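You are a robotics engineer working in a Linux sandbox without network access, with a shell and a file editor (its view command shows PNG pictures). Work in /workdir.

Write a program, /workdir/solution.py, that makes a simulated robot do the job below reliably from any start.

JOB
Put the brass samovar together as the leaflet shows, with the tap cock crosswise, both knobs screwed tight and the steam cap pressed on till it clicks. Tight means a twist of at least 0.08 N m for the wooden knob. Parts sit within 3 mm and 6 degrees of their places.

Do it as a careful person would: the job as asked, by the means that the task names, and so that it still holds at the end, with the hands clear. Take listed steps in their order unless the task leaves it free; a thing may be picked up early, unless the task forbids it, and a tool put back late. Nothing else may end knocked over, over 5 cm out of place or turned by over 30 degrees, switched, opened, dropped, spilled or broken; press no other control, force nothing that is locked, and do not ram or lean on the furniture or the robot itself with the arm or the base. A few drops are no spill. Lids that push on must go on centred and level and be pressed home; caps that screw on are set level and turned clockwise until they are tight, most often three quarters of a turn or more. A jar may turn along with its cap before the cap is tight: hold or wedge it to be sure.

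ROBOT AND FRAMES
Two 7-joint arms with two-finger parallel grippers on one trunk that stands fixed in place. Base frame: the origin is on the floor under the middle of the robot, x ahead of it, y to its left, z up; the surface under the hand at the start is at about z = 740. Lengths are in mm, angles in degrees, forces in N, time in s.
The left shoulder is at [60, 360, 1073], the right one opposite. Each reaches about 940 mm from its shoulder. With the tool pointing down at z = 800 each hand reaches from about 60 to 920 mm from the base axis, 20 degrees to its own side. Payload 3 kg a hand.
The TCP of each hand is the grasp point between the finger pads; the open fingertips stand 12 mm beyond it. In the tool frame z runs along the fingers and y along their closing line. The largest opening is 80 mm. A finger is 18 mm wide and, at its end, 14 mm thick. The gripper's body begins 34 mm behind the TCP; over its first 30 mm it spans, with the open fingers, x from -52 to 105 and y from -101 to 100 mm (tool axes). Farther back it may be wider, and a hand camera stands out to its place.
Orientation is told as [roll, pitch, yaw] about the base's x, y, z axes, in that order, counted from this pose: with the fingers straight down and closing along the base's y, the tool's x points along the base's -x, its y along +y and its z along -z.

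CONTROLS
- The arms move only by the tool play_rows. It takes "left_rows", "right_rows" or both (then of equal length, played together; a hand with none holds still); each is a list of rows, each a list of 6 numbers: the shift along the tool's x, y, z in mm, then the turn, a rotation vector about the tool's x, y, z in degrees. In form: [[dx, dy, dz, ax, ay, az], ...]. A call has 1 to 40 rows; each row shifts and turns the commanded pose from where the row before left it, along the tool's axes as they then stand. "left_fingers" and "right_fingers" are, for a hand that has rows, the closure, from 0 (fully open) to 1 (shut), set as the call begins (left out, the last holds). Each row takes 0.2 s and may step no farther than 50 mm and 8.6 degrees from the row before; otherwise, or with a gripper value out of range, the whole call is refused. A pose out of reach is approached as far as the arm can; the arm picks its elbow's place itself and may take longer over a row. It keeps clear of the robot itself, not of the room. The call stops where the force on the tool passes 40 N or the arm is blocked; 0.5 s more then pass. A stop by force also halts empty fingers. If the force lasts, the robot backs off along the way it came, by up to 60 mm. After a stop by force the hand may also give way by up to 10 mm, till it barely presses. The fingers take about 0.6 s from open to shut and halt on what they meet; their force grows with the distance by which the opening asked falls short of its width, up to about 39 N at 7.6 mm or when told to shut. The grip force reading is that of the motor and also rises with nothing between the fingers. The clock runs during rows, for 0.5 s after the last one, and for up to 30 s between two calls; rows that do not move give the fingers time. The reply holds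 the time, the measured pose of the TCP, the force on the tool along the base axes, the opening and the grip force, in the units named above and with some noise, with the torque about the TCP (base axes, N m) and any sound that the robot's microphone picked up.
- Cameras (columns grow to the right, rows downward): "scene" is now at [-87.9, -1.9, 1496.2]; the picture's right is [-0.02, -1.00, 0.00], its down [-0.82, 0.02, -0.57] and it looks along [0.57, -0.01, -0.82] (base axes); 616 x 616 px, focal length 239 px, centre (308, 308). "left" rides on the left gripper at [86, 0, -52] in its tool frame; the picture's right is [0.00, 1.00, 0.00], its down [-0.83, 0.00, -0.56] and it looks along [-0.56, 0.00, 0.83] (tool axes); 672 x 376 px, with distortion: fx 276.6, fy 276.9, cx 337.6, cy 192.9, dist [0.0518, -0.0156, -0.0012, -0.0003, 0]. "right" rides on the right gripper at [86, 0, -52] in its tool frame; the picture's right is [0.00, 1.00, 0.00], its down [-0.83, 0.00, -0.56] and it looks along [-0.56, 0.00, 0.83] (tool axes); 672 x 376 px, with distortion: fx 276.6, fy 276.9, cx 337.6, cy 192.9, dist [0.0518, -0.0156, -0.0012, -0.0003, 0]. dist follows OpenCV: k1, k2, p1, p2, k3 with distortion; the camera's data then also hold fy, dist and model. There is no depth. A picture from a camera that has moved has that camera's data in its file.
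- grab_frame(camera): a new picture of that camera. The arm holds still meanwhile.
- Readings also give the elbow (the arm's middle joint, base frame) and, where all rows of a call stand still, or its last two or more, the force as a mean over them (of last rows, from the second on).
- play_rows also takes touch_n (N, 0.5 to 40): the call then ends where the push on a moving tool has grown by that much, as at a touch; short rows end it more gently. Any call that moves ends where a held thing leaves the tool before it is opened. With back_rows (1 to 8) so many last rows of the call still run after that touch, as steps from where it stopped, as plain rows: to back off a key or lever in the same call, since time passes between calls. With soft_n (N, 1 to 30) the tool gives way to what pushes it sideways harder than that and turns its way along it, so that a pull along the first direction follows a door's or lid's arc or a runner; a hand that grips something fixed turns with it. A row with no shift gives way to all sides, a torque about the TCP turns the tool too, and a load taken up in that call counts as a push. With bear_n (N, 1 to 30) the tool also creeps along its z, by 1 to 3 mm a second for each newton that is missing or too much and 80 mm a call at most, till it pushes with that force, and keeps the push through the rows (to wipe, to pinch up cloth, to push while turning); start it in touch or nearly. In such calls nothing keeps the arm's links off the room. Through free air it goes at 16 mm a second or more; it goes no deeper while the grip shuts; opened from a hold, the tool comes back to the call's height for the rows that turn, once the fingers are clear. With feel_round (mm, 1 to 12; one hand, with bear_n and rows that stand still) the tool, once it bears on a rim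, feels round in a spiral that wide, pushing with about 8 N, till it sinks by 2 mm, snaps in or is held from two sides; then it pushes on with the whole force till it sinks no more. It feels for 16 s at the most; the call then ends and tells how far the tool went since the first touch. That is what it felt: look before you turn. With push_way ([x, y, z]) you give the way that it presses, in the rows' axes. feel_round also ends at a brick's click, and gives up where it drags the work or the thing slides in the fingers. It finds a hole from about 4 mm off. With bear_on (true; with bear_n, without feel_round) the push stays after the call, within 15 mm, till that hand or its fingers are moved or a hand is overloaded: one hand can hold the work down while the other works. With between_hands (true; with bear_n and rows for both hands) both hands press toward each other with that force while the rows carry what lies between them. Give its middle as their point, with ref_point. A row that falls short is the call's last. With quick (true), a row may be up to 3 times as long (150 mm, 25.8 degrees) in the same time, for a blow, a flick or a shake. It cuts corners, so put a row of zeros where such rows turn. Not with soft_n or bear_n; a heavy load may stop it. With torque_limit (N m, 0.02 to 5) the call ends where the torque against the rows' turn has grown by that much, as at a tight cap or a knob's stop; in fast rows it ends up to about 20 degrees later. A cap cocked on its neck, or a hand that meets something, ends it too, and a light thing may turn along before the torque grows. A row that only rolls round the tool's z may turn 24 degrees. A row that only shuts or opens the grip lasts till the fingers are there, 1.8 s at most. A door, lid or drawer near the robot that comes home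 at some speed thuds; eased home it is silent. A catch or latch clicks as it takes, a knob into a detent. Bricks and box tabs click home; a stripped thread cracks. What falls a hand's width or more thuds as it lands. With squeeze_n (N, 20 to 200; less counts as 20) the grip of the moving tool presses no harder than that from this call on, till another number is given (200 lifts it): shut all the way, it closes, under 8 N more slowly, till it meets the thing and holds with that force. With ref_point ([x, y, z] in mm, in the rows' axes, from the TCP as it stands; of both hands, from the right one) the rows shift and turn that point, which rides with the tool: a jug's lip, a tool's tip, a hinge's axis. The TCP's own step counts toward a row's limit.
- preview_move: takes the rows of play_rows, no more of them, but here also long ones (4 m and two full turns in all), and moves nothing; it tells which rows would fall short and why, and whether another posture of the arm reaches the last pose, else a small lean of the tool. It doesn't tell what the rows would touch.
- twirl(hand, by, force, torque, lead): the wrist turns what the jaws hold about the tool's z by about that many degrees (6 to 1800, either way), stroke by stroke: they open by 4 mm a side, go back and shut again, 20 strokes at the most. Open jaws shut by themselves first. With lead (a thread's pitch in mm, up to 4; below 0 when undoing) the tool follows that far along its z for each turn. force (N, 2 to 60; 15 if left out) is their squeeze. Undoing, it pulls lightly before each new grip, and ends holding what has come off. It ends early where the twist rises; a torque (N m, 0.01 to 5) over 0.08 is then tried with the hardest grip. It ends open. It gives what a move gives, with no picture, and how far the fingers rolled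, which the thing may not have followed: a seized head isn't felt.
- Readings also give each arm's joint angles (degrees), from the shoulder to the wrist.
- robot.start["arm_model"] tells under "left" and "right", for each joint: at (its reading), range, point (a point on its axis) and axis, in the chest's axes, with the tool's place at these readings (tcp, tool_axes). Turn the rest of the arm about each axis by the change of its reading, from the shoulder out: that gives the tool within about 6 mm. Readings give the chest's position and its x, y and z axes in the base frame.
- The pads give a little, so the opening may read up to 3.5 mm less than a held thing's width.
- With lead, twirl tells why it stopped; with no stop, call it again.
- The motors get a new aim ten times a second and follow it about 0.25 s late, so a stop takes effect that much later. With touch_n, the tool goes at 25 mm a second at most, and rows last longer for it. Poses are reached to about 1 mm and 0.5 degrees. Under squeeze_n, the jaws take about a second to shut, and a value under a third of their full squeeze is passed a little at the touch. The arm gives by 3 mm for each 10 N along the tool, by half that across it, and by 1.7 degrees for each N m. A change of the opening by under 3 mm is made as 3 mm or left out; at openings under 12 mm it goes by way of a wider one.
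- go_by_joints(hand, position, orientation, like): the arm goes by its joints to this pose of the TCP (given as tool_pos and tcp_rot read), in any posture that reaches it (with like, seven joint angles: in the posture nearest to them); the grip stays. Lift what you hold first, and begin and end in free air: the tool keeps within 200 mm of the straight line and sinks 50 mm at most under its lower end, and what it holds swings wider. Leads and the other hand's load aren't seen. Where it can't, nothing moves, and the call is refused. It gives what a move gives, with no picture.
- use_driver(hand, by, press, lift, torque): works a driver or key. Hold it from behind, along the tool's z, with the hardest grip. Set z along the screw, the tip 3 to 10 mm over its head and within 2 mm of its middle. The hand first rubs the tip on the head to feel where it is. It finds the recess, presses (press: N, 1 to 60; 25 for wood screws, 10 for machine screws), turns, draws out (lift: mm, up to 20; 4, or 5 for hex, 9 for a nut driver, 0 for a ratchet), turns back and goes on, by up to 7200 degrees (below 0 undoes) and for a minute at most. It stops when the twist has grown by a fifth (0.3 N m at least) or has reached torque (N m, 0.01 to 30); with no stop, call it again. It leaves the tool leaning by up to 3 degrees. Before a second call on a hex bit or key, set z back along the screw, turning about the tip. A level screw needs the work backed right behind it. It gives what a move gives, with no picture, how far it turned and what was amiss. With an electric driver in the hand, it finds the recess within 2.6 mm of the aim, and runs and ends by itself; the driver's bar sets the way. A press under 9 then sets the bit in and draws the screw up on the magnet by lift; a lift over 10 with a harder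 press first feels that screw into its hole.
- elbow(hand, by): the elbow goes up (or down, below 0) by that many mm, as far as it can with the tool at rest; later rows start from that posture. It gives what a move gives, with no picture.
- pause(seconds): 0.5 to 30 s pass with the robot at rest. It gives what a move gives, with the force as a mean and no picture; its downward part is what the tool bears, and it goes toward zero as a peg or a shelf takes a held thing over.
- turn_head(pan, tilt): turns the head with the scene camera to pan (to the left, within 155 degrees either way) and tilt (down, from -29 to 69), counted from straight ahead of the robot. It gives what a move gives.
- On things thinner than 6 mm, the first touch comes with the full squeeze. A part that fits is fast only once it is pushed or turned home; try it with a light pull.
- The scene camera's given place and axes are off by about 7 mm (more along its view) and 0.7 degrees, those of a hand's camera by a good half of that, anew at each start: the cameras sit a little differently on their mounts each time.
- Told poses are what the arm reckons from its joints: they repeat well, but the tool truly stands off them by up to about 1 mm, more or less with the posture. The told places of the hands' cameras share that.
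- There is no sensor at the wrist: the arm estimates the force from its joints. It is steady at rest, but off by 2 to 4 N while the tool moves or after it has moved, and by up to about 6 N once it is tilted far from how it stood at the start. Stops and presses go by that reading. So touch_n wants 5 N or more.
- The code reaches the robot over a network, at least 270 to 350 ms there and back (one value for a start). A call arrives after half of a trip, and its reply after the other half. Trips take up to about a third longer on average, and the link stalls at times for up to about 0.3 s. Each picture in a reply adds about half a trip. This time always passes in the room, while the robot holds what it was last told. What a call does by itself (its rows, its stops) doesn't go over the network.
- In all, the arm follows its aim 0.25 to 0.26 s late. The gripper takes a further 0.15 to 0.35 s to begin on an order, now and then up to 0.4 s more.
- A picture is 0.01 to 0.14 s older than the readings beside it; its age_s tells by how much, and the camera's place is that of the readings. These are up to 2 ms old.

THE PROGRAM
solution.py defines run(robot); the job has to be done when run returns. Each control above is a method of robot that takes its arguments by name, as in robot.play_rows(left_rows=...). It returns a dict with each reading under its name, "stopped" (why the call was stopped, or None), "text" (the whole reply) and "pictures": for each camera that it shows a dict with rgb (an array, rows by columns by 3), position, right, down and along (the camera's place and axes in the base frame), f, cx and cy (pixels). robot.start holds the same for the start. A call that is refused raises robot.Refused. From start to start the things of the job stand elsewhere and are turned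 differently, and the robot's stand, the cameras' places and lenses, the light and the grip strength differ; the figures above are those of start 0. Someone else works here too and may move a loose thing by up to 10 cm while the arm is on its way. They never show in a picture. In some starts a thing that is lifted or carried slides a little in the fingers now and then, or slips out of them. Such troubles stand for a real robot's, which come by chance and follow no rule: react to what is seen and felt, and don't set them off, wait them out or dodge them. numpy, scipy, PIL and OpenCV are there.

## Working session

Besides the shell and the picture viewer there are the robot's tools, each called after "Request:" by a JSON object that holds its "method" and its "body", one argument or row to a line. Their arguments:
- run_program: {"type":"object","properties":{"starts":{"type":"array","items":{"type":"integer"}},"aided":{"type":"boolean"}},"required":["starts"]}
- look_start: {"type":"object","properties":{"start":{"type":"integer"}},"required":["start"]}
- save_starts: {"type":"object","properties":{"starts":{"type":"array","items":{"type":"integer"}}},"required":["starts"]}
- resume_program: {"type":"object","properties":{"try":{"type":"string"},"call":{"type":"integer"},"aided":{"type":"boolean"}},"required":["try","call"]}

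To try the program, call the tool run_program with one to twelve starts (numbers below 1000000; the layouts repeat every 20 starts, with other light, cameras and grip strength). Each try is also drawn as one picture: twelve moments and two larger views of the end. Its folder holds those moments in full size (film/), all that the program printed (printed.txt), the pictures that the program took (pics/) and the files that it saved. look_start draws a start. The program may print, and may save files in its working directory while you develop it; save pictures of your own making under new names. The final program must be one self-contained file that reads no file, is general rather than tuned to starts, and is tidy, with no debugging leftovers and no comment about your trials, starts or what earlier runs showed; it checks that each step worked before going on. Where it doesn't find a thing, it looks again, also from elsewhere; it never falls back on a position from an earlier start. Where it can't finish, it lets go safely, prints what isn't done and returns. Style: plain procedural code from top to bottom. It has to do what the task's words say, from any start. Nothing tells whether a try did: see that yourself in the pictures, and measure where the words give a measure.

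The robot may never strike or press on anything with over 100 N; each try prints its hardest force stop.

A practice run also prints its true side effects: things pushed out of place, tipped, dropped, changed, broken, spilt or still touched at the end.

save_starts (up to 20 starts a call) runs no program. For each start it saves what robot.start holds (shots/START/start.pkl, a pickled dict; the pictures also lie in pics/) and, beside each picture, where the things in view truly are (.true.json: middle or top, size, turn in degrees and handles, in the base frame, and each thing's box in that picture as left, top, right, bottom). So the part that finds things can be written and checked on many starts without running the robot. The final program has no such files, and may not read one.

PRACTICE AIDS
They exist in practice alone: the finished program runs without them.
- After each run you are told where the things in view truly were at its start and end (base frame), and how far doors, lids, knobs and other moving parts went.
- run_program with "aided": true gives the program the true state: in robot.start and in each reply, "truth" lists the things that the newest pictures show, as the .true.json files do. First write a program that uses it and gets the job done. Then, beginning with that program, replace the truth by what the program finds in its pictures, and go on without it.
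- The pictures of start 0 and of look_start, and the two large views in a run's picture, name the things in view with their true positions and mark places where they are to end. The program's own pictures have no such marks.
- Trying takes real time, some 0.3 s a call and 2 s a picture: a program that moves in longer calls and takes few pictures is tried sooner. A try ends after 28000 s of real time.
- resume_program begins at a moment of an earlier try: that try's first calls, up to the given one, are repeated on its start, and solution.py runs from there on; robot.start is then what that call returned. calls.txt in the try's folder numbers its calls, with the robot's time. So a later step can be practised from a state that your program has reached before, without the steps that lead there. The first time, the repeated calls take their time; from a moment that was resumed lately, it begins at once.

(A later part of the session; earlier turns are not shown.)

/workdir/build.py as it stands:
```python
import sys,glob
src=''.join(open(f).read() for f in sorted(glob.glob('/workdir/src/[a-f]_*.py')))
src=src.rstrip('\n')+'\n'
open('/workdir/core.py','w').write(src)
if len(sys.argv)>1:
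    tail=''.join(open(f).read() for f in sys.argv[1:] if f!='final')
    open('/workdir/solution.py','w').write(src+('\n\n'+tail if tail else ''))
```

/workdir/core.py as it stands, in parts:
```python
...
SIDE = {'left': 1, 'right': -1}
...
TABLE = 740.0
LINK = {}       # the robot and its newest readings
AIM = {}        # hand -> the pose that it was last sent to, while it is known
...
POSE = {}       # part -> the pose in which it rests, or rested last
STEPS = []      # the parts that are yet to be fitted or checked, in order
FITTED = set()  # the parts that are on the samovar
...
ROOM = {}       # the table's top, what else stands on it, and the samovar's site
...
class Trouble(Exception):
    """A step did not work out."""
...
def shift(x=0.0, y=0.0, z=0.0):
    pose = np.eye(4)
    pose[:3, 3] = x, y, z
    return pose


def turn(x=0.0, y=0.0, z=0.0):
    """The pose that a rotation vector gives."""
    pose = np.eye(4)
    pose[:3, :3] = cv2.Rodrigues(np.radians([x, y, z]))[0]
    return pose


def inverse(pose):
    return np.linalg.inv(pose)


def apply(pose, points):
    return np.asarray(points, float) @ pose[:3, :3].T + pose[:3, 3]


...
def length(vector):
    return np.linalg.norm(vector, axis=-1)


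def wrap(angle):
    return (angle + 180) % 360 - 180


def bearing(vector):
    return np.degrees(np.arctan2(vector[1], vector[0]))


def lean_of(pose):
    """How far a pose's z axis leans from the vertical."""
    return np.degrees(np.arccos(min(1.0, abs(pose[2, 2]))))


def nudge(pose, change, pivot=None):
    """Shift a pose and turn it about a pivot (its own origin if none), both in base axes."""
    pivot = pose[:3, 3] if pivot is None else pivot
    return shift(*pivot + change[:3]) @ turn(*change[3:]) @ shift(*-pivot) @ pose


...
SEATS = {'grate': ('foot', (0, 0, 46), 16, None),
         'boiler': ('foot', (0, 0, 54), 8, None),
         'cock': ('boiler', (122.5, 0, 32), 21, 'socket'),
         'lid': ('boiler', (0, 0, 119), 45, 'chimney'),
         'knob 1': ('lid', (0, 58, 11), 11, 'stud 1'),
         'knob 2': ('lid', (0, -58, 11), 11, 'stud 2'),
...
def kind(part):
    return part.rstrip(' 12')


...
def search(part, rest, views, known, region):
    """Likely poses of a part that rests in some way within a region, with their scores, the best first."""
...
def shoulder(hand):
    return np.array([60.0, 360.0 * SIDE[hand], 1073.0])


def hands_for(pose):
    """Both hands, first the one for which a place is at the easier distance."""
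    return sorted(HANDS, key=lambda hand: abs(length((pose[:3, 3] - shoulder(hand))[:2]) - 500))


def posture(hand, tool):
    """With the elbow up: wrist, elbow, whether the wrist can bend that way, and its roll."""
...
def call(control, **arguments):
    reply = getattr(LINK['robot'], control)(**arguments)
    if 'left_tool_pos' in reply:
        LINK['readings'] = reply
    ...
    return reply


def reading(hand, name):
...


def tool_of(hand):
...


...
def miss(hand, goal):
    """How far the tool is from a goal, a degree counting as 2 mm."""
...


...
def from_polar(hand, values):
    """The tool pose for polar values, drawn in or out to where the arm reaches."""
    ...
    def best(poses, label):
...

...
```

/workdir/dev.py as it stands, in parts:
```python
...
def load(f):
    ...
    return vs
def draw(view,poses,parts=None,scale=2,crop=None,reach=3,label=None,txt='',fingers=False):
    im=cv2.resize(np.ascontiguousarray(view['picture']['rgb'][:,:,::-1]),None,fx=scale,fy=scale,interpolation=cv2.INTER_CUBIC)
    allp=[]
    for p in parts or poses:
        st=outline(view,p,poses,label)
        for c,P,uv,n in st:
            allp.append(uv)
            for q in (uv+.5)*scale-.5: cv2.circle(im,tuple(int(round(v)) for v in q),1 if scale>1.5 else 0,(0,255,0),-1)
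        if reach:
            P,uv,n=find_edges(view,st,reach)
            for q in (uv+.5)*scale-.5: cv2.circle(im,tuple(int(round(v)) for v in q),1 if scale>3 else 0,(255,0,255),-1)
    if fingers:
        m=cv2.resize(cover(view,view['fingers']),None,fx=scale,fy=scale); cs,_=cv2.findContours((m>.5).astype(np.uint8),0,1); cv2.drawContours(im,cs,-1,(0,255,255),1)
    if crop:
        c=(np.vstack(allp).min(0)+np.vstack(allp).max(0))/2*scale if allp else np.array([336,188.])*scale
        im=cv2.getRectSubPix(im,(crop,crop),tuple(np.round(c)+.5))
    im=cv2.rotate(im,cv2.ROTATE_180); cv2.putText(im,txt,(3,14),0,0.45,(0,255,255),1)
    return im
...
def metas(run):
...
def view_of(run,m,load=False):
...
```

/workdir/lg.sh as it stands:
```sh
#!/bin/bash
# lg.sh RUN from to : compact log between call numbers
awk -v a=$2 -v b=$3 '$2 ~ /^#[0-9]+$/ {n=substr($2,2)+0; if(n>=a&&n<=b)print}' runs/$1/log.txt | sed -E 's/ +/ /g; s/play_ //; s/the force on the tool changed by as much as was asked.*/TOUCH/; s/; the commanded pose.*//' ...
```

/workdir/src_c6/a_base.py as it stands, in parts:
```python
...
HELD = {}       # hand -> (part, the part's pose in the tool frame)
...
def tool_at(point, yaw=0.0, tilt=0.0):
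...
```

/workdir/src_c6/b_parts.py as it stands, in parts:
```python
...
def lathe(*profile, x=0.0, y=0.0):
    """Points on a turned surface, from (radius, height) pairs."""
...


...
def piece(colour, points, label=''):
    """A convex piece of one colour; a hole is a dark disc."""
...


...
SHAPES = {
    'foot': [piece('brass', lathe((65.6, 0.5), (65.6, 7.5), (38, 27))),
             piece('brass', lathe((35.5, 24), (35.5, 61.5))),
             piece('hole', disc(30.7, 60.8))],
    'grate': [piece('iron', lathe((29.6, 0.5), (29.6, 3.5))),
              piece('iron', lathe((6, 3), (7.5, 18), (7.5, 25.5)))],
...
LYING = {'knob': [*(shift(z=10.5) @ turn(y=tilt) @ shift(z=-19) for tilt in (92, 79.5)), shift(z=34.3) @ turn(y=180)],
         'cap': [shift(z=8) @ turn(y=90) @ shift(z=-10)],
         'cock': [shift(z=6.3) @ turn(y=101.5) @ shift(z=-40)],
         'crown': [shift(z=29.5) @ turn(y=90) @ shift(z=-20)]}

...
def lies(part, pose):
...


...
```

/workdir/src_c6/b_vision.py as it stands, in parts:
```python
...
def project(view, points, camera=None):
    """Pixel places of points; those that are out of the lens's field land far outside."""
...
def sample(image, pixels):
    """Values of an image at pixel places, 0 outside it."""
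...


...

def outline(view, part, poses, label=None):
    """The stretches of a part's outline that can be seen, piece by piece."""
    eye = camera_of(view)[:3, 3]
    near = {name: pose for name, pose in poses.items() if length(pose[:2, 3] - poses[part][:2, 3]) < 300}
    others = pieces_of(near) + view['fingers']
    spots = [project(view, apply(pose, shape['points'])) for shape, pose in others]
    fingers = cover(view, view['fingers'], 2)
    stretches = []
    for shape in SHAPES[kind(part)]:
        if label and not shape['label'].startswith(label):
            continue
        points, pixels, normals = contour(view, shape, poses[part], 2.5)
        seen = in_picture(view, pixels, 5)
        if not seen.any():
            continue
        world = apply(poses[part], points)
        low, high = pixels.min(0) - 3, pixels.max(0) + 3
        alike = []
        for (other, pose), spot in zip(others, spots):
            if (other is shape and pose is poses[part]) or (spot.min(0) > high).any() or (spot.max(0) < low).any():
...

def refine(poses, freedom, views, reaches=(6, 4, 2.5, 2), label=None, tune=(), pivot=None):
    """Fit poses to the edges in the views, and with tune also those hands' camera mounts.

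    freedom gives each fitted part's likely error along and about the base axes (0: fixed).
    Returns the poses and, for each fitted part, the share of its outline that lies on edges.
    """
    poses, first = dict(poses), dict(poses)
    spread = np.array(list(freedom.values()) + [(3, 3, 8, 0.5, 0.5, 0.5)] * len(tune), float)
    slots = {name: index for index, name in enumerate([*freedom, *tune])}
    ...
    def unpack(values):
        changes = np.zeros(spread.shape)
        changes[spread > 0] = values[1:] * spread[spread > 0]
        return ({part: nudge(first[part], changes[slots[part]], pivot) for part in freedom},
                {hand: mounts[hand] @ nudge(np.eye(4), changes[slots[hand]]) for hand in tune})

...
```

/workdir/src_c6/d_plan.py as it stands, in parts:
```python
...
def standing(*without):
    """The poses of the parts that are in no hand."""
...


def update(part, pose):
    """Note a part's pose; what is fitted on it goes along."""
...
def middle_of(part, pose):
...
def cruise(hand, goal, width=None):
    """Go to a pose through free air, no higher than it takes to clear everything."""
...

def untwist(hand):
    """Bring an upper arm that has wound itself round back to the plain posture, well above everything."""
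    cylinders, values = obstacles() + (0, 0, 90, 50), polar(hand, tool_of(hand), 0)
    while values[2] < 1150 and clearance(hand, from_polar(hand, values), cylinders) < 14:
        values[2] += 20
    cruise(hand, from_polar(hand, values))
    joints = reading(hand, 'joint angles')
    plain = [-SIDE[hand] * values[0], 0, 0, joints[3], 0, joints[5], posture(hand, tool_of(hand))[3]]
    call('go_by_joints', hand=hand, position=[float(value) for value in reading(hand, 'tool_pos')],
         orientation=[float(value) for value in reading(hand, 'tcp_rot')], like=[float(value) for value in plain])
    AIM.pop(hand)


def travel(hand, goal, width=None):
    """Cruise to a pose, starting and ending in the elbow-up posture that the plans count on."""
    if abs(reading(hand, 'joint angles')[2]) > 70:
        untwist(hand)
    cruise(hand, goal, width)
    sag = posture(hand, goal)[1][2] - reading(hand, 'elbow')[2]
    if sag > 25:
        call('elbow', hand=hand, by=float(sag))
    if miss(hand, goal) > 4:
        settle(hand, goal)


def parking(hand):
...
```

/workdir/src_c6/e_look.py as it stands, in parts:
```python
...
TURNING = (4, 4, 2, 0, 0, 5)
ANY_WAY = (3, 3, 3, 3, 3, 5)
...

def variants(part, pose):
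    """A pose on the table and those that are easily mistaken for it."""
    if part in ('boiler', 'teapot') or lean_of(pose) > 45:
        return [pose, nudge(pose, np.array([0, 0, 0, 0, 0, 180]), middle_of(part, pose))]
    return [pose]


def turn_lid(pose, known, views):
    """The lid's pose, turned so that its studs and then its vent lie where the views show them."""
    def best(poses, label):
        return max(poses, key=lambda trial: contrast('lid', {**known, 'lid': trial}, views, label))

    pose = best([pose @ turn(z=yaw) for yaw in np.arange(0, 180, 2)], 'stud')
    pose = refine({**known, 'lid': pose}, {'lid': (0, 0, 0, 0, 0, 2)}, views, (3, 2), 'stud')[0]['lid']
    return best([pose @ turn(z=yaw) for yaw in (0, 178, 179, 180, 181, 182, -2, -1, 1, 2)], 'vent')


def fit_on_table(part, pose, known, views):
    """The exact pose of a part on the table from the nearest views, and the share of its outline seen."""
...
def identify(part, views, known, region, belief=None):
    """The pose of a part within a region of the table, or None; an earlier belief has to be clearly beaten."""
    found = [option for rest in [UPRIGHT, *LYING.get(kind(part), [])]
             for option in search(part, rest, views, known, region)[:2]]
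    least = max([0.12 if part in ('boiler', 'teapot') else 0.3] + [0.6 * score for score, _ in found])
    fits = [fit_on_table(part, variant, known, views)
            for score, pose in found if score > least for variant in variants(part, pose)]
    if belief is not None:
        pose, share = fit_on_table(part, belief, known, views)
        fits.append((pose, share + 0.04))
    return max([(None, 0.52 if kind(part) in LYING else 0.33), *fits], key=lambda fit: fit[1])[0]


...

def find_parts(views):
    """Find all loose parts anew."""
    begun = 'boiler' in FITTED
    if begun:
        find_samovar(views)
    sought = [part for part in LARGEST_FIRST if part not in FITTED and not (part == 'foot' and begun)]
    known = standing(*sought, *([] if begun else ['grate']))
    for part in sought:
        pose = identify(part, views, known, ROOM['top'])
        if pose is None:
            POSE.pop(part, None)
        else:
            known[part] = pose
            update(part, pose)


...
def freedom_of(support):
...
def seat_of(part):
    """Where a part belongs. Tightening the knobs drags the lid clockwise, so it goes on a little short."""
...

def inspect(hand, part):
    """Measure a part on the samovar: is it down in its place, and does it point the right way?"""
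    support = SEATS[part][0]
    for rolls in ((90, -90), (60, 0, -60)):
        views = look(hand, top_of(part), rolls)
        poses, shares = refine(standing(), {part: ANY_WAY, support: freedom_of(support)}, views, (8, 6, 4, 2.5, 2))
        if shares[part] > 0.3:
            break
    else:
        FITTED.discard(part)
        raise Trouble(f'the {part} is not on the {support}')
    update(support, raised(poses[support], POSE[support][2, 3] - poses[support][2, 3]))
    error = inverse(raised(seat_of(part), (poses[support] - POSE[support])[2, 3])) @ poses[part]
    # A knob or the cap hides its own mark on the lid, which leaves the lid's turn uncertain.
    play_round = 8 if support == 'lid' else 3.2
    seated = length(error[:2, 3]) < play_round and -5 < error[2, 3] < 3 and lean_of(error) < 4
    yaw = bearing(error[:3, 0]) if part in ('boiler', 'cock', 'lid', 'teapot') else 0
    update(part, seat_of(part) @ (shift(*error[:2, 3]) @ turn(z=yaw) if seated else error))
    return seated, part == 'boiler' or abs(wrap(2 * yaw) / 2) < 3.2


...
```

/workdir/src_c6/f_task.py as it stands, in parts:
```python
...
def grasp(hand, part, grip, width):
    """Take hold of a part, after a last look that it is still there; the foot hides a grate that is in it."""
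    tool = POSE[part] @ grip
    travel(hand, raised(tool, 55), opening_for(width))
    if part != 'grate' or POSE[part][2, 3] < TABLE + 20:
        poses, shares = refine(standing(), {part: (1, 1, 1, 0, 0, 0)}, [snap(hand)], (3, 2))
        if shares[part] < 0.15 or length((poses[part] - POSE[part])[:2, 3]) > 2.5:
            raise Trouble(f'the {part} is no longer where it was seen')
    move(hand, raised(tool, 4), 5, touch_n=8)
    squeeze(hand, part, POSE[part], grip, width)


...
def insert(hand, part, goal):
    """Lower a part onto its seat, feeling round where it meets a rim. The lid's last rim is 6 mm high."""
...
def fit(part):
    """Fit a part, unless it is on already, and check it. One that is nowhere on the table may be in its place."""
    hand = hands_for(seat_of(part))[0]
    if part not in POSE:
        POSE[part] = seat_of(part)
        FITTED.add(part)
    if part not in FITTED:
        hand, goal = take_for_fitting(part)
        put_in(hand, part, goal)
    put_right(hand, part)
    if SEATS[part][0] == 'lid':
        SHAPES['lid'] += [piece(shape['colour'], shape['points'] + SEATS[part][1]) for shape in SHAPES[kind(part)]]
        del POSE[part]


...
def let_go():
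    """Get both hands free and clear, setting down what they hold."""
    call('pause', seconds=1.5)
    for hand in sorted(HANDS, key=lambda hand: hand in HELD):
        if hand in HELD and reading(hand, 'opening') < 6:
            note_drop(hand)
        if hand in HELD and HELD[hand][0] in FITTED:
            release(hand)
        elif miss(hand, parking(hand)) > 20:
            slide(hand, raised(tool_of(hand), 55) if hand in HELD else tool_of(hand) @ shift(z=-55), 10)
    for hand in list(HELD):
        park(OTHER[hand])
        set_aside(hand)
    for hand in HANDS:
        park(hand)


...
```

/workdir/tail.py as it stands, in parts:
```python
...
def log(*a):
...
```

```bash
cd /workdir; cat > t17.py <<'E'
# errors measured by inspect
import re,sys,glob,collections
from core import *
D=collections.defaultdict(list)
P=r'([a-z]+(?: lid| [12])?) ([0-9.]+) <([-0-9.]+) ([-0-9.]+) ([-0-9.]+) y([-0-9.]+) l([0-9.]+)>'
for f in sorted(f for a in sys.argv[1:] for f in glob.glob(f'runs/{a}*/log.txt')):
    L=open(f).read().split('\n'); cur=None
    for l in L:
        m=re.search(r'>inspect \w+ (.*)',l)
        if m: cur=m[1]; best=None
        if cur and ' refine ' in l:
            r=re.findall(P,l)
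            if len(r)==2 and (best is None or float(r[0][1])+float(r[1][1])>float(best[0][1])+float(best[1][1])): best=r
        if cur and ('<inspect' in l or 'TROUBLE' in l) and best:
            a,b=[np.array(x[1:],float) for x in best]
            e=apply(inverse(shift(*b[1:4])@turn(z=b[4])@shift(*SEATS[cur][1])),a[1:4])
            D[kind(cur)].append((f[5:8]+'/'+f[14:17],a[0],length(e[:2]),e[2],a[5],wrap(2*(a[4]-b[4]))/2,'False' in l or 'TROUBLE' in l)); cur=None
for k,v in D.items():
    a=np.array([x[1:6] for x in v])
    print(k,len(v),'share %.2f..%.2f xy max %.1f z %.1f..%.1f (med %.1f) lean max %.1f'%(a[:,0].min(),a[:,0].max(),a[:,1].max(),a[:,2].min(),a[:,2].max(),np.median(a[:,2]),a[:,3].max()),'| bad:',' '.join(f'{x[0]}[s{x[1]:.2f} xy{x[2]:.1f} z{x[3]:.1f} l{x[4]:.1f} y{x[5]:.1f}]' for x in v if x[6] and k!='crown')[:700])
E
python3 t17.py 017_start12[4789] 017_start13[1345]
```

```text
boiler 8 share 0.49..0.62 xy max 1.5 z -1.1..0.4 (med -0.8) lean max 0.5 | bad: 
cock 32 share 0.50..0.81 xy max 2.8 z -0.2..4.5 (med 1.4) lean max 2.8 | bad: 017/127[s0.71 xy0.8 z1.7 l1.4 y-8.3] 017/127[s0.66 xy0.3 z2.6 l1.1 y4.6] 017/128[s0.64 xy0.8 z3.2 l0.5 y-0.8] 017/128[s0.62 xy1.0 z3.2 l0.6 y0.8] 017/128[s0.50 xy1.0 z3.2 l1.7 y0.9] 017/128[s0.67 xy1.1 z4.5 l1.3 y0.9] 017/128[s0.62 xy1.4 z3.8 l1.8 y0.3] 017/128[s0.58 xy1.9 z3.4 l2.5 y0.3]
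lid 22 share 0.48..0.83 xy max 1.2 z -0.3..1.1 (med 0.0) lean max 1.0 | bad: 017/124[s0.70 xy0.5 z0.2 l0.0 y-7.0] 017/127[s0.56 xy0.9 z-0.2 l0.2 y3.3] 017/128[s0.49 xy0.5 z0.4 l0.8 y-5.5] 017/133[s0.75 xy0.9 z0.0 l0.2 y5.9] 017/133[s0.64 xy0.9 z0.0 l0.3 y5.0] 017/134[s0.59 xy1.0 z1.1 l1.0 y-4.5]
knob 17 share 0.07..0.72 xy max 6.7 z -2.0..0.1 (med -0.6) lean max 1.4 | bad: 017/124[s0.07 xy4.2 z-2.0 l1.4 y-44.1]
cap 10 share 0.62..0.83 xy max 1.1 z -1.6..0.4 (med -0.7) lean max 4.1 | bad: 017/129[s0.69 xy0.9 z-0.9 l4.1 y-1.9]
crown 8 share 0.71..0.87 xy max 1.9 z 0.4..1.8 (med 1.1) lean max 3.6 | bad: 
teapot 9 share 0.59..0.73 xy max 2.1 z -0.8..0.9 (med -0.3) lean max 0.8 | bad: 017/129[s0.69 xy0.8 z-0.3 l0.3 y-4.9]
teapot lid 8 share 0.53..0.76 xy max 0.6 z -2.7..-1.1 (med -1.9) lean max 2.4 | bad: 
```

```bash
cd /workdir; ./lg.sh 017_start125 40 56 190 | grep -v identify; echo; grep -n -E "TEST|TROUBLE|>rearrange|>fit|>pick|>hand_over|>set_down" runs/017_start129/log.txt | cut -c1-150 | uniq -f3 | head -50; python3 t12.py knob 017_start129 017_start131 | cut -c1-160
```

```text
 110 #40 . r 12 {'touch_n': 8} <446.4 -15.8 757.2 y-149.4 l2.1> F [1. 0.3 3.5] o 31.6 j [45, -2, 9] 11 
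 110 #40 >squeeze right knob 1 <443.4 -18.0 750.0 y-149.4 l88.0> <3.5 0.0 3.0 y134.9 l90.0> 19
 111 #41 . r 2 <446.3 -15.8 754.0 y-149.4 l2.1> F [1.2 0.2 4. ] o 31.6 j [45, -2, 9] 11 
 112 #42 . r 2 <446.1 -15.7 752.8 y-149.4 l2.1> F [1.3 0.5 3.8] o 31.6 j [45, -2, 9] 11 
 113 #43 . r 2 <446.3 -16.7 752.9 y-149.4 l1.8> F [1.2 1. 3.6] o 31.6 j [45, -3, 9] 11 
 115 #44 . r 2 {'right_fingers': 1.0} <445.2 -16.7 753.0 y-149.4 l1.8> F [1.9 0.6 3.6] o 18.7 j [45, -3, 10] 11 
 117 #45 . r 4 <445.2 -17.0 778.5 y-149.4 l1.8> F [2.6 0.6 2.1] o 18.7 j [46, -3, 10] 11 
 117 #45 >hand_over right
 117 #45 >meeting right knob 1 <3.5 0.0 3.0 y134.9 l90.0>
 117 #45 <meeting (<580.0 -279.7 815.4 y-90.0 l45.0> <0.0 0.0 31.0 y180.0 l0.0>)
 121 #46 . r 16 <579.8 -279.9 820.1 y-90.2 l45.1> F [1.1 0.2 2.5] o 18.7 j [-40, 38, -133] -145 
 128 #47 . l 28 {'left_fingers': 0.4375} <580.1 -172.8 923.5 y89.2 l45.2> F [ 2.1 0.1 -0.8] o 45.0 j [30, 15, -100] -106 
 131 #48 . l 11 <580.1 -205.1 891.0 y172.6 l45.2> F [ 3.4 -0.1 -1. ] o 45.0 j [41, 5, -21] -25 
 131 #49 snap 17 left
 134 #50 . l 11 <580.1 -205.2 890.9 y89.4 l45.0> F [ 1.6 -1.6 -1.1] o 45.0 j [34, 14, -98] -105 
 134 #51 snap 18 left
 134 #51 refine 2 knob 1 0.44 <579.5 -275.9 816.8 y-90.5 l44.9> d[-0.3 3.7 1.3]
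 136 #52 . l 4 {'left_fingers': 0.67} <579.7 -232.6 859.9 y89.5 l45.0> F [-0.4 -1.2 -0.2] o 26.0 j [36, 14, -97] -105 
 139 #53 . l 9 {'touch_n': 8} <578.9 -254.1 838.3 y89.5 l45.0> F [ 0.8 1. -0.6] o 26.1 j [38, 14, -95] -103 
 139 #53 >squeeze left knob 1 <579.5 -275.9 816.8 y-90.5 l44.9> <0.0 0.0 31.0 y180.0 l0.0> 13.40
 140 #54 . l 2 <579.4 -254.3 838.2 y89.5 l45.0> F [-2.1 0.2 -0.2] o 26.4 j [38, 14, -95] -103 
 142 #55 . l 2 {'left_fingers': 1.0} <578.0 -255.2 838.8 y89.6 l44.5> F [-5.4 -0.2 -1.5] o 19.5 j [38, 13, -94] -102 
 144 #56 . l 2 {'left_fingers': 0.67} <576.6 -255.0 838.0 y89.7 l44.5> F [-0.1 0.4 -2.5] o 26.5 j [38, 13, -94] -102 
 144 #56 !TROUBLE the left hand did not get the knob 1
 144 #56 !TROUBLE the left hand did not get the knob 1
 144 #56 !TROUBLE the left hand did not get the knob 1
 144 #56 >let_go

134:    84 #33  TEST knob
135:    84 #33  >rearrange knob 2
151:   100 #37   >pick right knob 2 <3.5 0.0 3.0 y134.9 l90.0> 19
161:   113 #43   >hand_over right
181:   146 #57    >set_down left <640.0 460.0 740.0 y0.0 l0.0>
288:   202 #84   >rearrange crown
300:   233 #88    >pick right crown <0.0 0.0 35.0 y-135.0 l0.0> 58
310:   247 #94     !TROUBLE the right hand was stopped (stopped in row 4 (right hand): the held thing left the tool; the commanded pose is now the mea
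311:   247 #94    !TROUBLE the right hand was stopped (stopped in row 4 (right hand): the held thing left the tool; the commanded pose is now the meas
312:   247 #94   !TROUBLE the right hand was stopped (stopped in row 4 (right hand): the held thing left the tool; the commanded pose is now the measu
423:   284 #115   >rearrange crown
435:   313 #119    >pick right crown <0.0 0.0 35.0 y-135.0 l0.0> 58
445:   326 #125    >set_down right <520.0 -340.0 740.0 y0.0 l0.0>
453:   337 #129   >rearrange cap
466:   347 #133    >pick right cap <-5.3 0.0 -3.0 y0.0 l90.0> 15
476:   359 #139    >hand_over right
496:   392 #153     >set_down left <640.0 340.0 740.0 y180.0 l0.0>
513:   416 #161   >pick left foot <0.0 0.0 50.0 y180.0 l0.0> 72
523:   428 #167   >set_down left <620.0 -20.0 740.0 y-30.0 l0.0>
531:   439 #171  >fit grate
550:   460 #180   >pick left grate <0.0 0.0 20.0 y180.0 l0.0> 14.60
563:   474 #187     !TROUBLE the left hand was stopped on its way (stopped in row 4 (left hand): the held thing left the tool; the commanded pose is n
564:   474 #187    !TROUBLE the left hand was stopped on its way (stopped in row 4 (left hand): the held thing left the tool; the commanded pose is no
565:   474 #187   !TROUBLE the left hand was stopped on its way (stopped in row 4 (left hand): the held thing left the tool; the commanded pose is now
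665:   510 #208  >fit grate
683:   546 #216   >pick left grate <0.0 0.0 20.0 y180.0 l0.0> 14.60
704:   573 #227  >fit boiler
723:   592 #235   >pick left boiler <0.0 0.0 153.0 y60.0 l0.0> 47
752:   630 #251  >fit cock
774:   658 #261   >pick right cock <0.0 0.0 46.0 y180.0 l25.0> 37
812:   700 #282  >fit lid
834:   718 #290   >pick right lid <0.0 0.0 32.0 y15.0 l10.0> 55.60
865:   762 #308  >fit knob 1
866:   762 #308   >rearrange knob 1
884:   778 #313    >pick left knob 1 <-2.5 0.0 2.0 y0.0 l90.0> 13
894:   791 #319    >hand_over left
914:   827 #333     >set_down right <640.0 -300.0 740.0 y120.0 l0.0>
943:   863 #345   >pick right knob 1 <0.0 0.0 31.0 y45.0 l0.0> 19.20
1013:  1080 #376  >fit knob 2
1014:  1080 #376   >rearrange knob 2
1030:  1097 #382    >pick left knob 2 <0.0 0.0 -1.5 y-45.0 l50.0> 13
1040:  1109 #388    >hand_over left
1044:  1114 #389     !TROUBLE the left hand was stopped on its way (stopped in row 17 (left hand): the held thing left the tool; the commanded pose is
1045:  1114 #389    !TROUBLE the left hand was stopped on its way (stopped in row 17 (left hand): the held thing left the tool; the commanded pose is 
1046:  1114 #389   !TROUBLE the left hand was stopped on its way (stopped in row 17 (left hand): the held thing left the tool; the commanded pose is n
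1107:  1150 #410  >fit knob 2
1108:  1150 #410   >rearrange knob 2
1125:  1167 #414    >pick left knob 2 <-2.5 0.0 2.0 y0.0 l90.0> 13
1137:  1186 #422    >hand_over left
1157:  1222 #436     >set_down right <640.0 -300.0 740.0 y120.0 l0.0>
== 017_start129
0 #4 take_stock: | knob 477 108 751 13 92 ; knob 529 6 751 -146 92
17 #48 rearrange:knob 2/hand_over:right | knob 620 -186 827 -90 136
19 #68 take_stock: | knob 640 460 758 0 180
94 #324 t:knob 1/rearrange:knob 1/hand_over:left | knob 616 267 949 64 45
96 #340 fit:knob 1/find_seat:right,knob 1 | knob 640 -299 757 -70 0
101 #375 _right:right,knob 1/inspect:right,knob 1 | knob 623 -79 942 13 0
106 #395 take_stock: | knob 767 332 751 88 92
117 #427 t:knob 2/rearrange:knob 2/hand_over:left | knob 615 268 949 162 45
119 #443 fit:knob 2/find_seat:right,knob 2 | knob 640 -299 757 41 0
124 #478 _right:right,knob 2/inspect:right,knob 2 | knob 625 -79 942 13 0 ; knob 620 37 942 106 0
134 #529 :cap/put_right:left,cap/inspect:left,cap | knob 624 -78 942 11 0 ; knob 622 38 942 105 0
== 017_start131
0 #4 take_stock: | knob 590 -43 751 -95 92 ; knob 598 -313 751 178 92
20 #66 rearrange:knob 1/hand_over:right | knob 660 -149 827 -89 135
22 #86 take_stock: | knob 459 181 758 -90 180
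73 #276 t:knob 1/rearrange:knob 1/hand_over:left | knob 700 -257 947 -151 65
75 #293 fit:knob 1/find_seat:right,knob 1 | knob 640 -260 757 157 0
80 #329 _right:right,knob 1/inspect:right,knob 1 | knob 622 -17 942 -122 0
85 #347 b 2/rearrange:knob 2/locate:right,knob 2 | knob 656 -319 751 -172 92
88 #360 :knob 2/rearrange:knob 2/hand_over:right | knob 539 -268 889 -63 45
90 #378 fit:knob 2/find_seat:left,knob 2 | knob 619 361 757 -40 0
95 #412 ut_right:left,knob 2/inspect:left,knob 2 | knob 620 -18 942 -123 0 ; knob 617 98 942 -65 0
```

```bash
cd /workdir; python3 - <<'E'
def sub(f,a,b):
    s=open(f).read(); assert s.count(a)==1,(f,a,s.count(a)); open(f,'w').write(s.replace(a,b))
f='src/d_plan.py'
s=open(f).read()
a=s.index('def untwist('); b=s.index('def travel(')
s=s[:a]+'''def untwist(hand):
    """Turn an upper arm that has wound itself round back. Where it stands upright, that hardly moves the tool."""
    outward = 23 * SIDE[hand]
    cruise(hand, from_polar(hand, (outward, 565, 1080, 0, 0, outward)))
    call('elbow', hand=hand, by=100)
    joints = reading(hand, 'joint angles')
    try:
        call('go_by_joints', hand=hand, position=[float(value) for value in reading(hand, 'tool_pos')],
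             orientation=[float(value) for value in reading(hand, 'tcp_rot')],
             like=[-23, 0, 0, float(joints[3]), 0, float(joints[5]), 0])
    except LINK['robot'].Refused:
        print(f'the {hand} arm goes on with its upper arm wound round')
    AIM.pop(hand)


'''+s[b:]
open(f,'w').write(s)

f='src/b_parts.py'
sub(f,"'crown': [shift(z=29.5) @ turn(y=90) @ shift(z=-20)]}","'crown': [shift(z=29.2) @ turn(y=87) @ shift(z=-20)]}")
f='src/b_vision.py'
sub(f,"""        if label and not shape['label'].startswith(label):
            continue
""","""        if not shape['label'].startswith(label) or (shape['colour'] == 'hole' and lies(part, poses[part])):
            continue
""")
sub(f,"def outline(view, part, poses, label=None):","def outline(view, part, poses, label):")
sub(f,"label=None, tune=(), pivot=None):","label='', tune=()):")
sub(f,"nudge(first[part], changes[slots[part]], pivot)","nudge(first[part], changes[slots[part]])")
sub('dev.py',"label=None,txt","label='',txt")
f='src/e_look.py'
sub(f,'''def variants(part, pose):
    """A pose on the table and those that are easily mistaken for it."""
    if part in ('boiler', 'teapot') or lean_of(pose) > 45:
        return [pose, nudge(pose, np.array([0, 0, 0, 0, 0, 180]), middle_of(part, pose))]
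    return [pose]
''','''def darkness_of_slots(pose, views):
    """How dark a lying crown is near its upper end, where it has its slots."""
    points = apply(pose, lathe((29.5, 27), (29.5, 30)))
    points = points[points[:, 2] > TABLE + 48]
    return sum(sample(view['edges']['hole'], project(view, points)).mean() for view in views)


def variants(part, pose, views):
    """A pose on the table and, if that is easily mistaken for it, the one that points the other way."""
    both = [pose, nudge(pose, np.array([0, 0, 0, 0, 0, 180]), middle_of(part, pose))]
    if part == 'crown' and lies(part, pose):
        return [max(both, key=lambda variant: darkness_of_slots(variant, views))]
    return both if part in ('boiler', 'teapot') or lean_of(pose) > 45 else [pose]
''')
sub(f,"for variant in variants(part, pose)]","for variant in variants(part, pose, views)]")
sub(f,"0.52 if kind(part)","0.56 if kind(part)")
sub(f,"""        if pose is None:
            POSE.pop(part, None)
        else:
            known[part] = pose
            update(part, pose)
""","""        if pose is not None:
            known[part] = pose
            update(part, pose)
        elif on_seat(part):
            FITTED.add(part)
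        else:
            POSE.pop(part, None)
""")
sub(f,'''def find_parts(views):
    """Find all loose parts anew."""''','''def on_seat(part):
    """Was the part that is being fitted last known to be at its seat?"""
    return (part == STEPS[0] and part in POSE and SEATS[part][0] in POSE
            and length((POSE[part] - seat_of(part))[:3, 3]) < 25)


def find_parts(views):
    """Find all loose parts anew. One that was put on the samovar and is not on the table is still there."""''')
sub(f,"""        poses, shares = refine(standing(), {part: ANY_WAY, support: freedom_of(support)}, views, (8, 6, 4, 2.5, 2))
""","""        fits = [refine(trial, {part: ANY_WAY, support: freedom_of(support)}, views, (8, 6, 4, 2.5, 2))
                for trial in dragged(part)]
        poses, shares = max(fits, key=lambda fit: sum(fit[1].values()))
""")
sub(f,'''def inspect(hand, part):''','''def dragged(part):
    """The parts' poses as they should be and, as fastening a part on the lid can turn the lid, may be."""
    known = standing()
    if SEATS[part][0] != 'lid':
        return [known]
    lids = [known['lid'] @ turn(z=yaw) for yaw in (0, -5, -10, -15, 5)]
    return [{**known, 'lid': lid, part: lid @ inverse(known['lid']) @ known[part]} for lid in lids]


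def inspect(hand, part):''')
sub(f,"""    # A knob or the cap hides its own mark on the lid, which leaves the lid's turn uncertain.
    play_round = 8 if support == 'lid' else 3.2
    seated = length(error[:2, 3]) < play_round and -5 < error[2, 3] < 3 and lean_of(error) < 4
""","""    # A knob or the cap hides its own mark on the lid, and the cock's flat plate shows its height poorly.
    seated = (length(error[:2, 3]) < (8 if support == 'lid' else 3.5) and lean_of(error) < 6
              and -5 < error[2, 3] < (6.5 if part == 'cock' else 3))
""")
f='src/f_task.py'
sub(f,'''    """Take hold of a part, after a last look that it is still there; the foot hides a grate that is in it."""''','''    """Take hold of a part; for a loose one, after a last look that it is still there."""''')
sub(f,"    if part != 'grate' or POSE[part][2, 3] < TABLE + 20:\n","    if part not in FITTED:\n")
sub(f,'''    """Fit a part, unless it is on already, and check it. One that is nowhere on the table may be in its place."""
    hand = hands_for(seat_of(part))[0]
    if part not in POSE:
        POSE[part] = seat_of(part)
        FITTED.add(part)
''','''    """Fit a part, unless it is on already, and check it."""
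    if part not in POSE:
        raise Trouble(f'the {part} is not to be found')
    hand = hands_for(seat_of(part))[0]
''')
sub(f,"        elif miss(hand, parking(hand)) > 20:\n","        elif tool_of(hand)[2, 3] < 1060:\n")
E
python3 build.py; cat > /tmp/t.py <<'E'
import sys; sys.path.insert(0,'/workdir')
from dev import *
import core
t=from_polar('left',(23,565,1080,0,0,23)); w,e,_,r=posture('left',t); print(t[:3,3],length((e-shoulder('left'))[:2]),e[2]-1073,r)
for run,rng in (('017_start126',range(17,25)),('017_start130',range(17,25))):
    M=metas(run); R,_=pickle.load(open(f'runs/{run}/room.pkl','rb')); ROOM.update(R)
    vs=[view_of(run,M[i]) for i in rng]
    known=standing('crown','cock','teapot lid','knob 1','knob 2','cap','grate')
    for sc,p in search('crown',LYING['crown'][0],vs,known,ROOM['top']):
        for q in (p,nudge(p, np.array([0, 0, 0, 0, 0, 180]), middle_of('crown', p))):
            d=darkness_of_slots(q,vs); q,sh=fit_on_table('crown',q,known,vs); print(round(sc,2),middle_of('crown',q).round(),round(bearing(q[:3,2])),round(sh,2),round(d,2),round(darkness_of_slots(q,vs),2))
    P=identify('crown',vs,known,ROOM['top']); print(P is not None and round(bearing(P[:3,2])))
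    if P is not None:
        ims=globals().get('ims',[])+[draw(v,{'crown':P},scale=4,crop=330,reach=0) for v in sorted(vs,key=lambda v:length(v['camera'][:3,3]-P[:3,3]))[:3]]
        for im,v in zip(ims[-3:],sorted(vs,key=lambda v:length(v['camera'][:3,3]-P[:3,3]))[:3]): pass
M=metas('017_start124'); vs=[view_of('017_start124',M[i]) for i in (87,88)]
if 'knob 1' not in POSE: SHAPES['lid'] += [piece(shape['colour'], shape['points'] + SEATS['knob 1'][1]) for shape in SHAPES['knob']]
for tr in dragged('knob 2'):
    p,s=refine(tr,{'knob 2':ANY_WAY,'lid':TURNING},vs,(8,6,4,2.5,2)); print(s,p['knob 2'][:3,3],bearing(p['lid'][:3,0]))
E
python3 /tmp/t.py
```

```text
[ 580.09  580.76 1080.  ] 96.71243960892473 311.95234255393893 0.0
0.61 [ 654. -333.  769.] 63 0.57 -2.58 -2.6
0.61 [ 655. -333.  769.] -116 0.47 -2.33 -2.33
False
0.58 [ 617. -361.  769.] 60 0.52 -2.73 -2.7
0.58 [ 618. -361.  769.] -117 0.39 -2.0 -2.01
False
{'knob 2': np.float64(0.07207207207207207), 'lid': np.float64(0.45751633986928103)} [617.8   33.95 922.49] -177.029774177646
{'knob 2': np.float64(0.4406779661016949), 'lid': np.float64(0.7025316455696202)} [625.53  37.91 924.29] 174.67440908691566
{'knob 2': np.float64(0.47058823529411764), 'lid': np.float64(0.6708860759493671)} [625.61  37.89 924.22] 174.65284943401815
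{'knob 2': np.float64(0.5042016806722689), 'lid': np.float64(0.6708860759493671)} [625.73  37.84 924.18] 174.62719053711947
{'knob 2': np.float64(0.03529411764705882), 'lid': np.float64(0.4186046511627907)} [609.23  36.8  923.73] -176.81934684123712
```

```bash
cd /workdir; python3 - <<'E'
def sub(f,a,b):
    s=open(f).read(); assert s.count(a)==1,(f,a,s.count(a)); open(f,'w').write(s.replace(a,b))
f='src/e_look.py'
s=open(f).read()
a=s.index('def darkness_of_slots('); b=s.index('def turn_lid(')
s=s[:a]+'''def variants(part, pose):
    """A pose on the table and, if that is easily mistaken for it, the one that points the other way."""
    if part in ('boiler', 'teapot') or lean_of(pose) > 45:
        return [pose, nudge(pose, np.array([0, 0, 0, 0, 0, 180]), middle_of(part, pose))]
    return [pose]


'''+s[b:]
open(f,'w').write(s)
sub(f,"variants(part, pose, views)]","variants(part, pose)]")
sub(f,"""    return max([(None, 0.56 if kind(part) in LYING else 0.33), *fits], key=lambda fit: fit[1])[0]
""","""    needed = {'knob': 0.56, 'cap': 0.56, 'cock': 0.5, 'crown': 0.42}.get(kind(part), 0.33)
    return max([(None, needed), *fits], key=lambda fit: fit[1])[0]
""")
E
python3 build.py; for r in 124 126 127 128 129 130 131 132 133 134 135; do awk '/>identify/{p=$0; sub(/.*>identify /,"",p); n=(p ~ /\(view/)?"L":"S"; sub(/ [\[(].*/,"",p); sub(/ [12]$/,"",p); b=0} /refine/&&p{s=$0; sub(/.*refine [0-9]+ +[a-z ]+([12] )?/,"",s); split(s,a," "); if(a[1]+0>b&&a[1]+0<=1)b=a[1]+0} /<identify/{print p":"n,b; p=""}' runs/017_start$r/log.txt; done | awk -F: '{split($2,a," "); k=$1" "a[1]; v=a[2]; n[k]++; if(!(k in m)||v<m[k]){m2[k]=(k in m)?m[k]:9; m[k]=v} else if(v<m2[k])m2[k]=v; s[k]+=v} END{for(k in n)printf "%s n%d min %.2f %.2f mean %.2f\n",k,n[k],m[k],m2[k],s[k]/n[k]}' | sort
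cat > /tmp/t.py <<'E'
import sys; sys.path.insert(0,'/workdir')
from dev import *
ims=[]
for run,rng in (('017_start126',range(17,25)),('017_start130',range(17,25))):
    M=metas(run); R,_=pickle.load(open(f'runs/{run}/room.pkl','rb')); ROOM.update(R)
    vs=[view_of(run,M[i]) for i in rng]
    known=standing('crown','cock','teapot lid','knob 1','knob 2','cap','grate')
    P=identify('crown',vs,known,ROOM['top']); print(P is not None and round(bearing(P[:3,2])))
    ims+=[draw(v,{'crown':P},scale=4,crop=330,reach=0) for v in sorted(vs,key=lambda v:length(v['camera'][:3,3]-P[:3,3]))[:3]]
cv2.imwrite('/tmp/m.png',np.vstack([np.hstack(ims[:3]),np.hstack(ims[3:])]))
E
python3 /tmp/t.py
```

```text
block S n101 min 0.56 0.56 mean 0.70
boiler L n11 min 0.53 0.57 mean 0.60
boiler S n24 min 0.59 0.60 mean 0.65
cap L n19 min 0.59 0.66 mean 0.80
cap S n66 min 0.68 0.70 mean 0.82
cock L n21 min 0.68 0.69 mean 0.79
cock S n25 min 0.70 0.71 mean 0.79
crown L n14 min 0.79 0.83 mean 0.89
crown S n33 min 0.80 0.82 mean 0.87
foot L n11 min 0.67 0.67 mean 0.73
foot S n24 min 0.89 0.90 mean 0.94
grate L n14 min 0.87 0.87 mean 0.92
grate S n24 min 0.85 0.91 mean 0.92
knob L n50 min 0.56 0.63 mean 0.78
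knob S n116 min 0.52 0.53 mean 0.83
lid L n15 min 0.34 0.38 mean 0.51
lid S n25 min 0.65 0.67 mean 0.71
teapot L n8 min 0.62 0.66 mean 0.71
teapot S n99 min 0.67 0.67 mean 0.80
teapot lid L n10 min 0.77 0.87 mean 0.89
teapot lid S n99 min 0.72 0.73 mean 0.80
63
60
```

View /tmp/m.png

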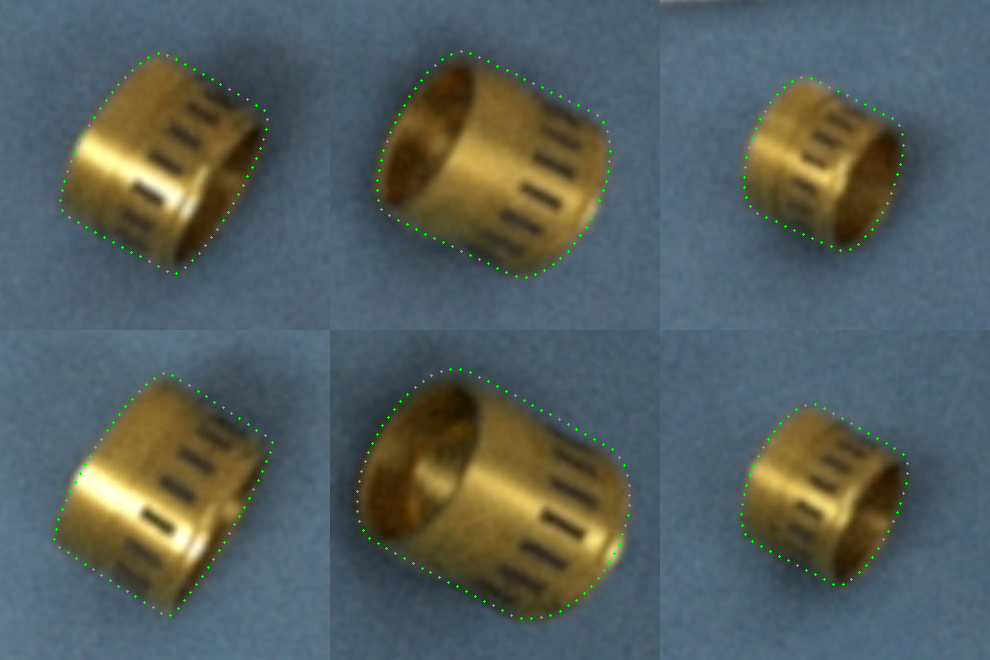

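```bash
cd /workdir; python3 - <<'E'
def sub(f,a,b):
    s=open(f).read(); assert s.count(a)==1,(f,a,s.count(a)); open(f,'w').write(s.replace(a,b))
f='src/e_look.py'
sub(f,"""    if belief is not None:
        pose, share = fit_on_table(part, belief, known, views)
        fits.append((pose, share + 0.04))
    needed = {'knob': 0.56, 'cap': 0.56, 'cock': 0.5, 'crown': 0.42}.get(kind(part), 0.33)
""","""    needed = {'knob': 0.56, 'cap': 0.56, 'cock': 0.5, 'crown': 0.42}.get(kind(part), 0.33)
    if belief is not None:
        pose, share = fit_on_table(part, belief, known, views)
        fits.append((pose, share + 0.04))
        needed *= 0.75
""")
E
cat > e10.py <<'E'
def run(robot):
    LINK.update(robot=robot, readings=robot.start, heard='')
    ROOM['clutter'] = np.array([[601., -20, 160, 962]])
    HELD['left'] = ('knob 1', inverse(tool_at((0, 0, 31))))
    _c = call
    def show(control, **k):
        r = _c(control, **k); print(control, r['clock'], r['left_tool_pos'], r['left_joint angles'], r['left_elbow'], r['stopped']); return r
    globals()['call'] = show
    print(reading('left', 'joint angles'))
    untwist('left')
    travel('left', tool_at((620, 460, 806), 150))
E
python3 build.py e10.py; sed -n '206,211p' runs/017_start132/calls.txt
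```

```text
206 523.4 s play_rows
207 524.9 s play_rows
208 532.0 s play_rows
209 533.3 s play_rows
210 536.0 s pause
211 538.3 s play_rows
```

Request:
{"method": "resume_program", "body": {
  "try": "017_start132",
  "call": 208
}}

```text
start 132: the program ran to its end; ended at 554 s after 9 calls; force stops 0; side effects: csam knob1 is still touched; picture: runs/018_start132/film.png
truly, at the start (base frame, mm): samovar foot middle [736.0, -18.0, 771.0], turned -104.0 degrees; fire grate middle [557.0, 188.0, 753.0], turned 4.0 degrees; samovar boiler middle [876.0, 272.0, 824.0], turned 54.0 degrees; tap cock middle [494.0, 279.0, 769.0], turned -22.0 degrees; samovar lid middle [701.0, -229.0, 754.0], turned -174.0 degrees; samovar crown middle [495.0, -273.0, 760.0], turned -134.0 degrees; small teapot middle [510.0, -457.0, 776.0], turned 156.0 degrees; small teapot lid middle [699.0, -381.0, 755.0], turned 29.0 degrees; wooden knob middle [826.0, -170.0, 751.0], turned -46.0 degrees; wooden knob middle [528.0, -354.0, 751.0], turned 151.0 degrees; steam cap middle [642.0, 327.0, 748.0], turned -148.0 degrees; leaflet middle [965.0, -254.0, 873.0], turned -91.0 degrees
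truly, at the end (base frame, mm): samovar foot middle [601.0, -20.0, 771.0], turned -134.0 degrees; fire grate middle [602.0, -20.0, 799.0], turned -26.0 degrees; samovar boiler middle [562.0, -21.0, 878.0], turned -88.0 degrees; tap cock middle [480.0, -24.0, 855.0], turned -88.0 degrees; samovar lid middle [601.0, -19.0, 927.0], turned -85.0 degrees; samovar crown middle [495.0, -273.0, 760.0], turned -134.0 degrees; small teapot middle [510.0, -457.0, 776.0], turned 156.0 degrees; small teapot lid middle [699.0, -381.0, 755.0], turned 29.0 degrees; wooden knob middle [826.0, -170.0, 751.0], turned -46.0 degrees; steam cap middle [642.0, 327.0, 748.0], turned -148.0 degrees; brass polish flask middle [1050.0, 490.0, 809.0], turned -90.0 degrees
[122.5, -31.7, -126.3, 121.2, 26.8, 48.4, -116.8]
play_rows 537.6 [579.7, 580.4, 1080.6] [109.8, -3.6, -131.9, 114.1, -2.9, 63.4, 1.9] [143.1, 409.9, 1385.1] None
elbow 538.8 [579.7, 580.6, 1080.5] [109.8, -3.6, -131.9, 114.1, -2.9, 63.5, 1.9] [143.1, 409.9, 1385.1] None
the left arm goes on with its upper arm wound round
play_rows 540.4 [579.7, 580.4, 1080.0] [109.8, -4.1, -131.8, 113.7, -3.5, 64.0, 2.8] [143.8, 412.2, 1384.2] None
elbow 541.6 [579.7, 580.5, 1080.2] [109.8, -4.0, -131.8, 113.7, -3.4, 64.0, 2.8] [143.8, 412.2, 1384.2] None
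the left arm goes on with its upper arm wound round
play_rows 551.0 [621.1, 461.2, 850.8] [114.4, -40.8, -123.4, 119.8, -49.0, 46.6, -188.4] [221.9, 551.1, 1282.9] None
play_rows 552.5 [621.3, 460.5, 804.9] [118.0, -45.9, -128.3, 118.3, -54.8, 43.9, -185.2] [240.1, 561.1, 1256.0] None
elbow 554.1 [621.3, 460.9, 805.7] [140.2, -33.1, -151.8, 121.0, -29.3, 32.4, -200.3] [263.9, 479.0, 1298.1] None
```

```bash
cd /workdir; cat > e10.py <<'E'
def run(robot):
    LINK.update(robot=robot, readings=robot.start, heard='')
    ROOM['clutter'] = np.array([[601., -20, 160, 962]])
    HELD['left'] = ('knob 1', inverse(tool_at((0, 0, 31))))
    cruise('left', from_polar('left', (23, 565, 1080, 0, 0, 23)))
    def go(like, dz=0, dx=0):
        j = reading('left', 'joint angles'); p = list(reading('left', 'tool_pos')); p[2] += dz; p[0] += dx
        like = [float(a if b is None else b) for a, b in zip(j, like)]
        try:
            r = call('go_by_joints', hand='left', position=[float(v) for v in p], orientation=[float(v) for v in reading('left', 'tcp_rot')], like=like)
            print(like, dz, '->', r['clock'], r['left_tool_pos'], r['left_joint angles'], r['stopped'])
        except robot.Refused as e: print(like, dz, 'REFUSED', e)
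    N = None
    go([-23, 0, 0, N, 0, N, 0])
    go([-23, 3, 0, N, 0, N, 0], 60)
    j = reading('left', 'joint angles')
    for k in range(3):
        j = reading('left', 'joint angles')
        s = np.clip(-j[2], -45, 45)
        go([j[0] - s, N, j[2] + s, N, N, N, N])
    go([-23, 3, 0, N, 0, N, 0], 0, -60)
    go([-23, 3, 0, N, 0, N, 0], 0, 100)
E
python3 build.py e10.py
```

```text
(no output)
```

Request:
{"method": "resume_program", "body": {
  "try": "017_start132",
  "call": 208
}}

```text
start 132: the program ran to its end; ended at 554 s after 8 calls; force stops 0; side effects: csam knob1 is still touched; picture: runs/019_start132/film.png
truly, at the start (base frame, mm): samovar foot middle [736.0, -18.0, 771.0], turned -104.0 degrees; fire grate middle [557.0, 188.0, 753.0], turned 4.0 degrees; samovar boiler middle [876.0, 272.0, 824.0], turned 54.0 degrees; tap cock middle [494.0, 279.0, 769.0], turned -22.0 degrees; samovar lid middle [701.0, -229.0, 754.0], turned -174.0 degrees; samovar crown middle [495.0, -273.0, 760.0], turned -134.0 degrees; small teapot middle [510.0, -457.0, 776.0], turned 156.0 degrees; small teapot lid middle [699.0, -381.0, 755.0], turned 29.0 degrees; wooden knob middle [826.0, -170.0, 751.0], turned -46.0 degrees; wooden knob middle [528.0, -354.0, 751.0], turned 151.0 degrees; steam cap middle [642.0, 327.0, 748.0], turned -148.0 degrees; leaflet middle [965.0, -254.0, 873.0], turned -91.0 degrees
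truly, at the end (base frame, mm): samovar foot middle [601.0, -20.0, 771.0], turned -134.0 degrees; samovar boiler middle [562.0, -21.0, 878.0], turned -88.0 degrees; tap cock middle [480.0, -24.0, 855.0], turned -88.0 degrees; samovar lid middle [601.0, -19.0, 927.0], turned -85.0 degrees; samovar crown middle [495.0, -273.0, 760.0], turned -134.0 degrees; small teapot middle [510.0, -457.0, 776.0], turned 156.0 degrees; small teapot lid middle [699.0, -381.0, 755.0], turned 29.0 degrees; wooden knob middle [826.0, -170.0, 751.0], turned -46.0 degrees; wooden knob middle [619.0, 579.0, 1126.0], turned 4.0 degrees
[-23.0, 0.0, 0.0, 114.1, 0.0, 63.4, 0.0] 0 REFUSED it found no way there; nothing moved
[-23.0, 3.0, 0.0, 114.1, 0.0, 63.4, 0.0] 60 -> 542.8 [579.6, 580.3, 1140.6] [30.1, 0.6, -53.4, 107.8, 0.6, 71.5, -0.5] None
[-14.899999999999999, 0.6, -8.399999999999999, 107.8, 0.6, 71.5, -0.5] 0 -> 545.1 [579.5, 580.3, 1140.6] [30.1, 0.6, -53.3, 107.8, 0.6, 71.5, -0.5] None
[-14.899999999999999, 0.6, -8.299999999999997, 107.8, 0.6, 71.5, -0.5] 0 -> 547.4 [579.5, 580.3, 1140.5] [30.1, 0.6, -53.3, 107.8, 0.6, 71.5, -0.5] None
[-14.899999999999999, 0.6, -8.299999999999997, 107.8, 0.6, 71.5, -0.5] 0 -> 549.7 [579.5, 580.3, 1140.5] [30.1, 0.6, -53.3, 107.8, 0.6, 71.5, -0.4] None
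[-23.0, 3.0, 0.0, 107.8, 0.0, 71.5, 0.0] 0 -> 552.4 [519.5, 580.0, 1141.2] [-26.3, -9.2, 0.6, 118.8, 0.0, 70.1, -2.7] None
[-23.0, 3.0, 0.0, 118.8, 0.0, 70.1, 0.0] 0 -> 554.1 [619.7, 579.9, 1141.2] [-23.7, 7.0, 2.4, 99.3, -0.2, 73.4, 1.6] None
```

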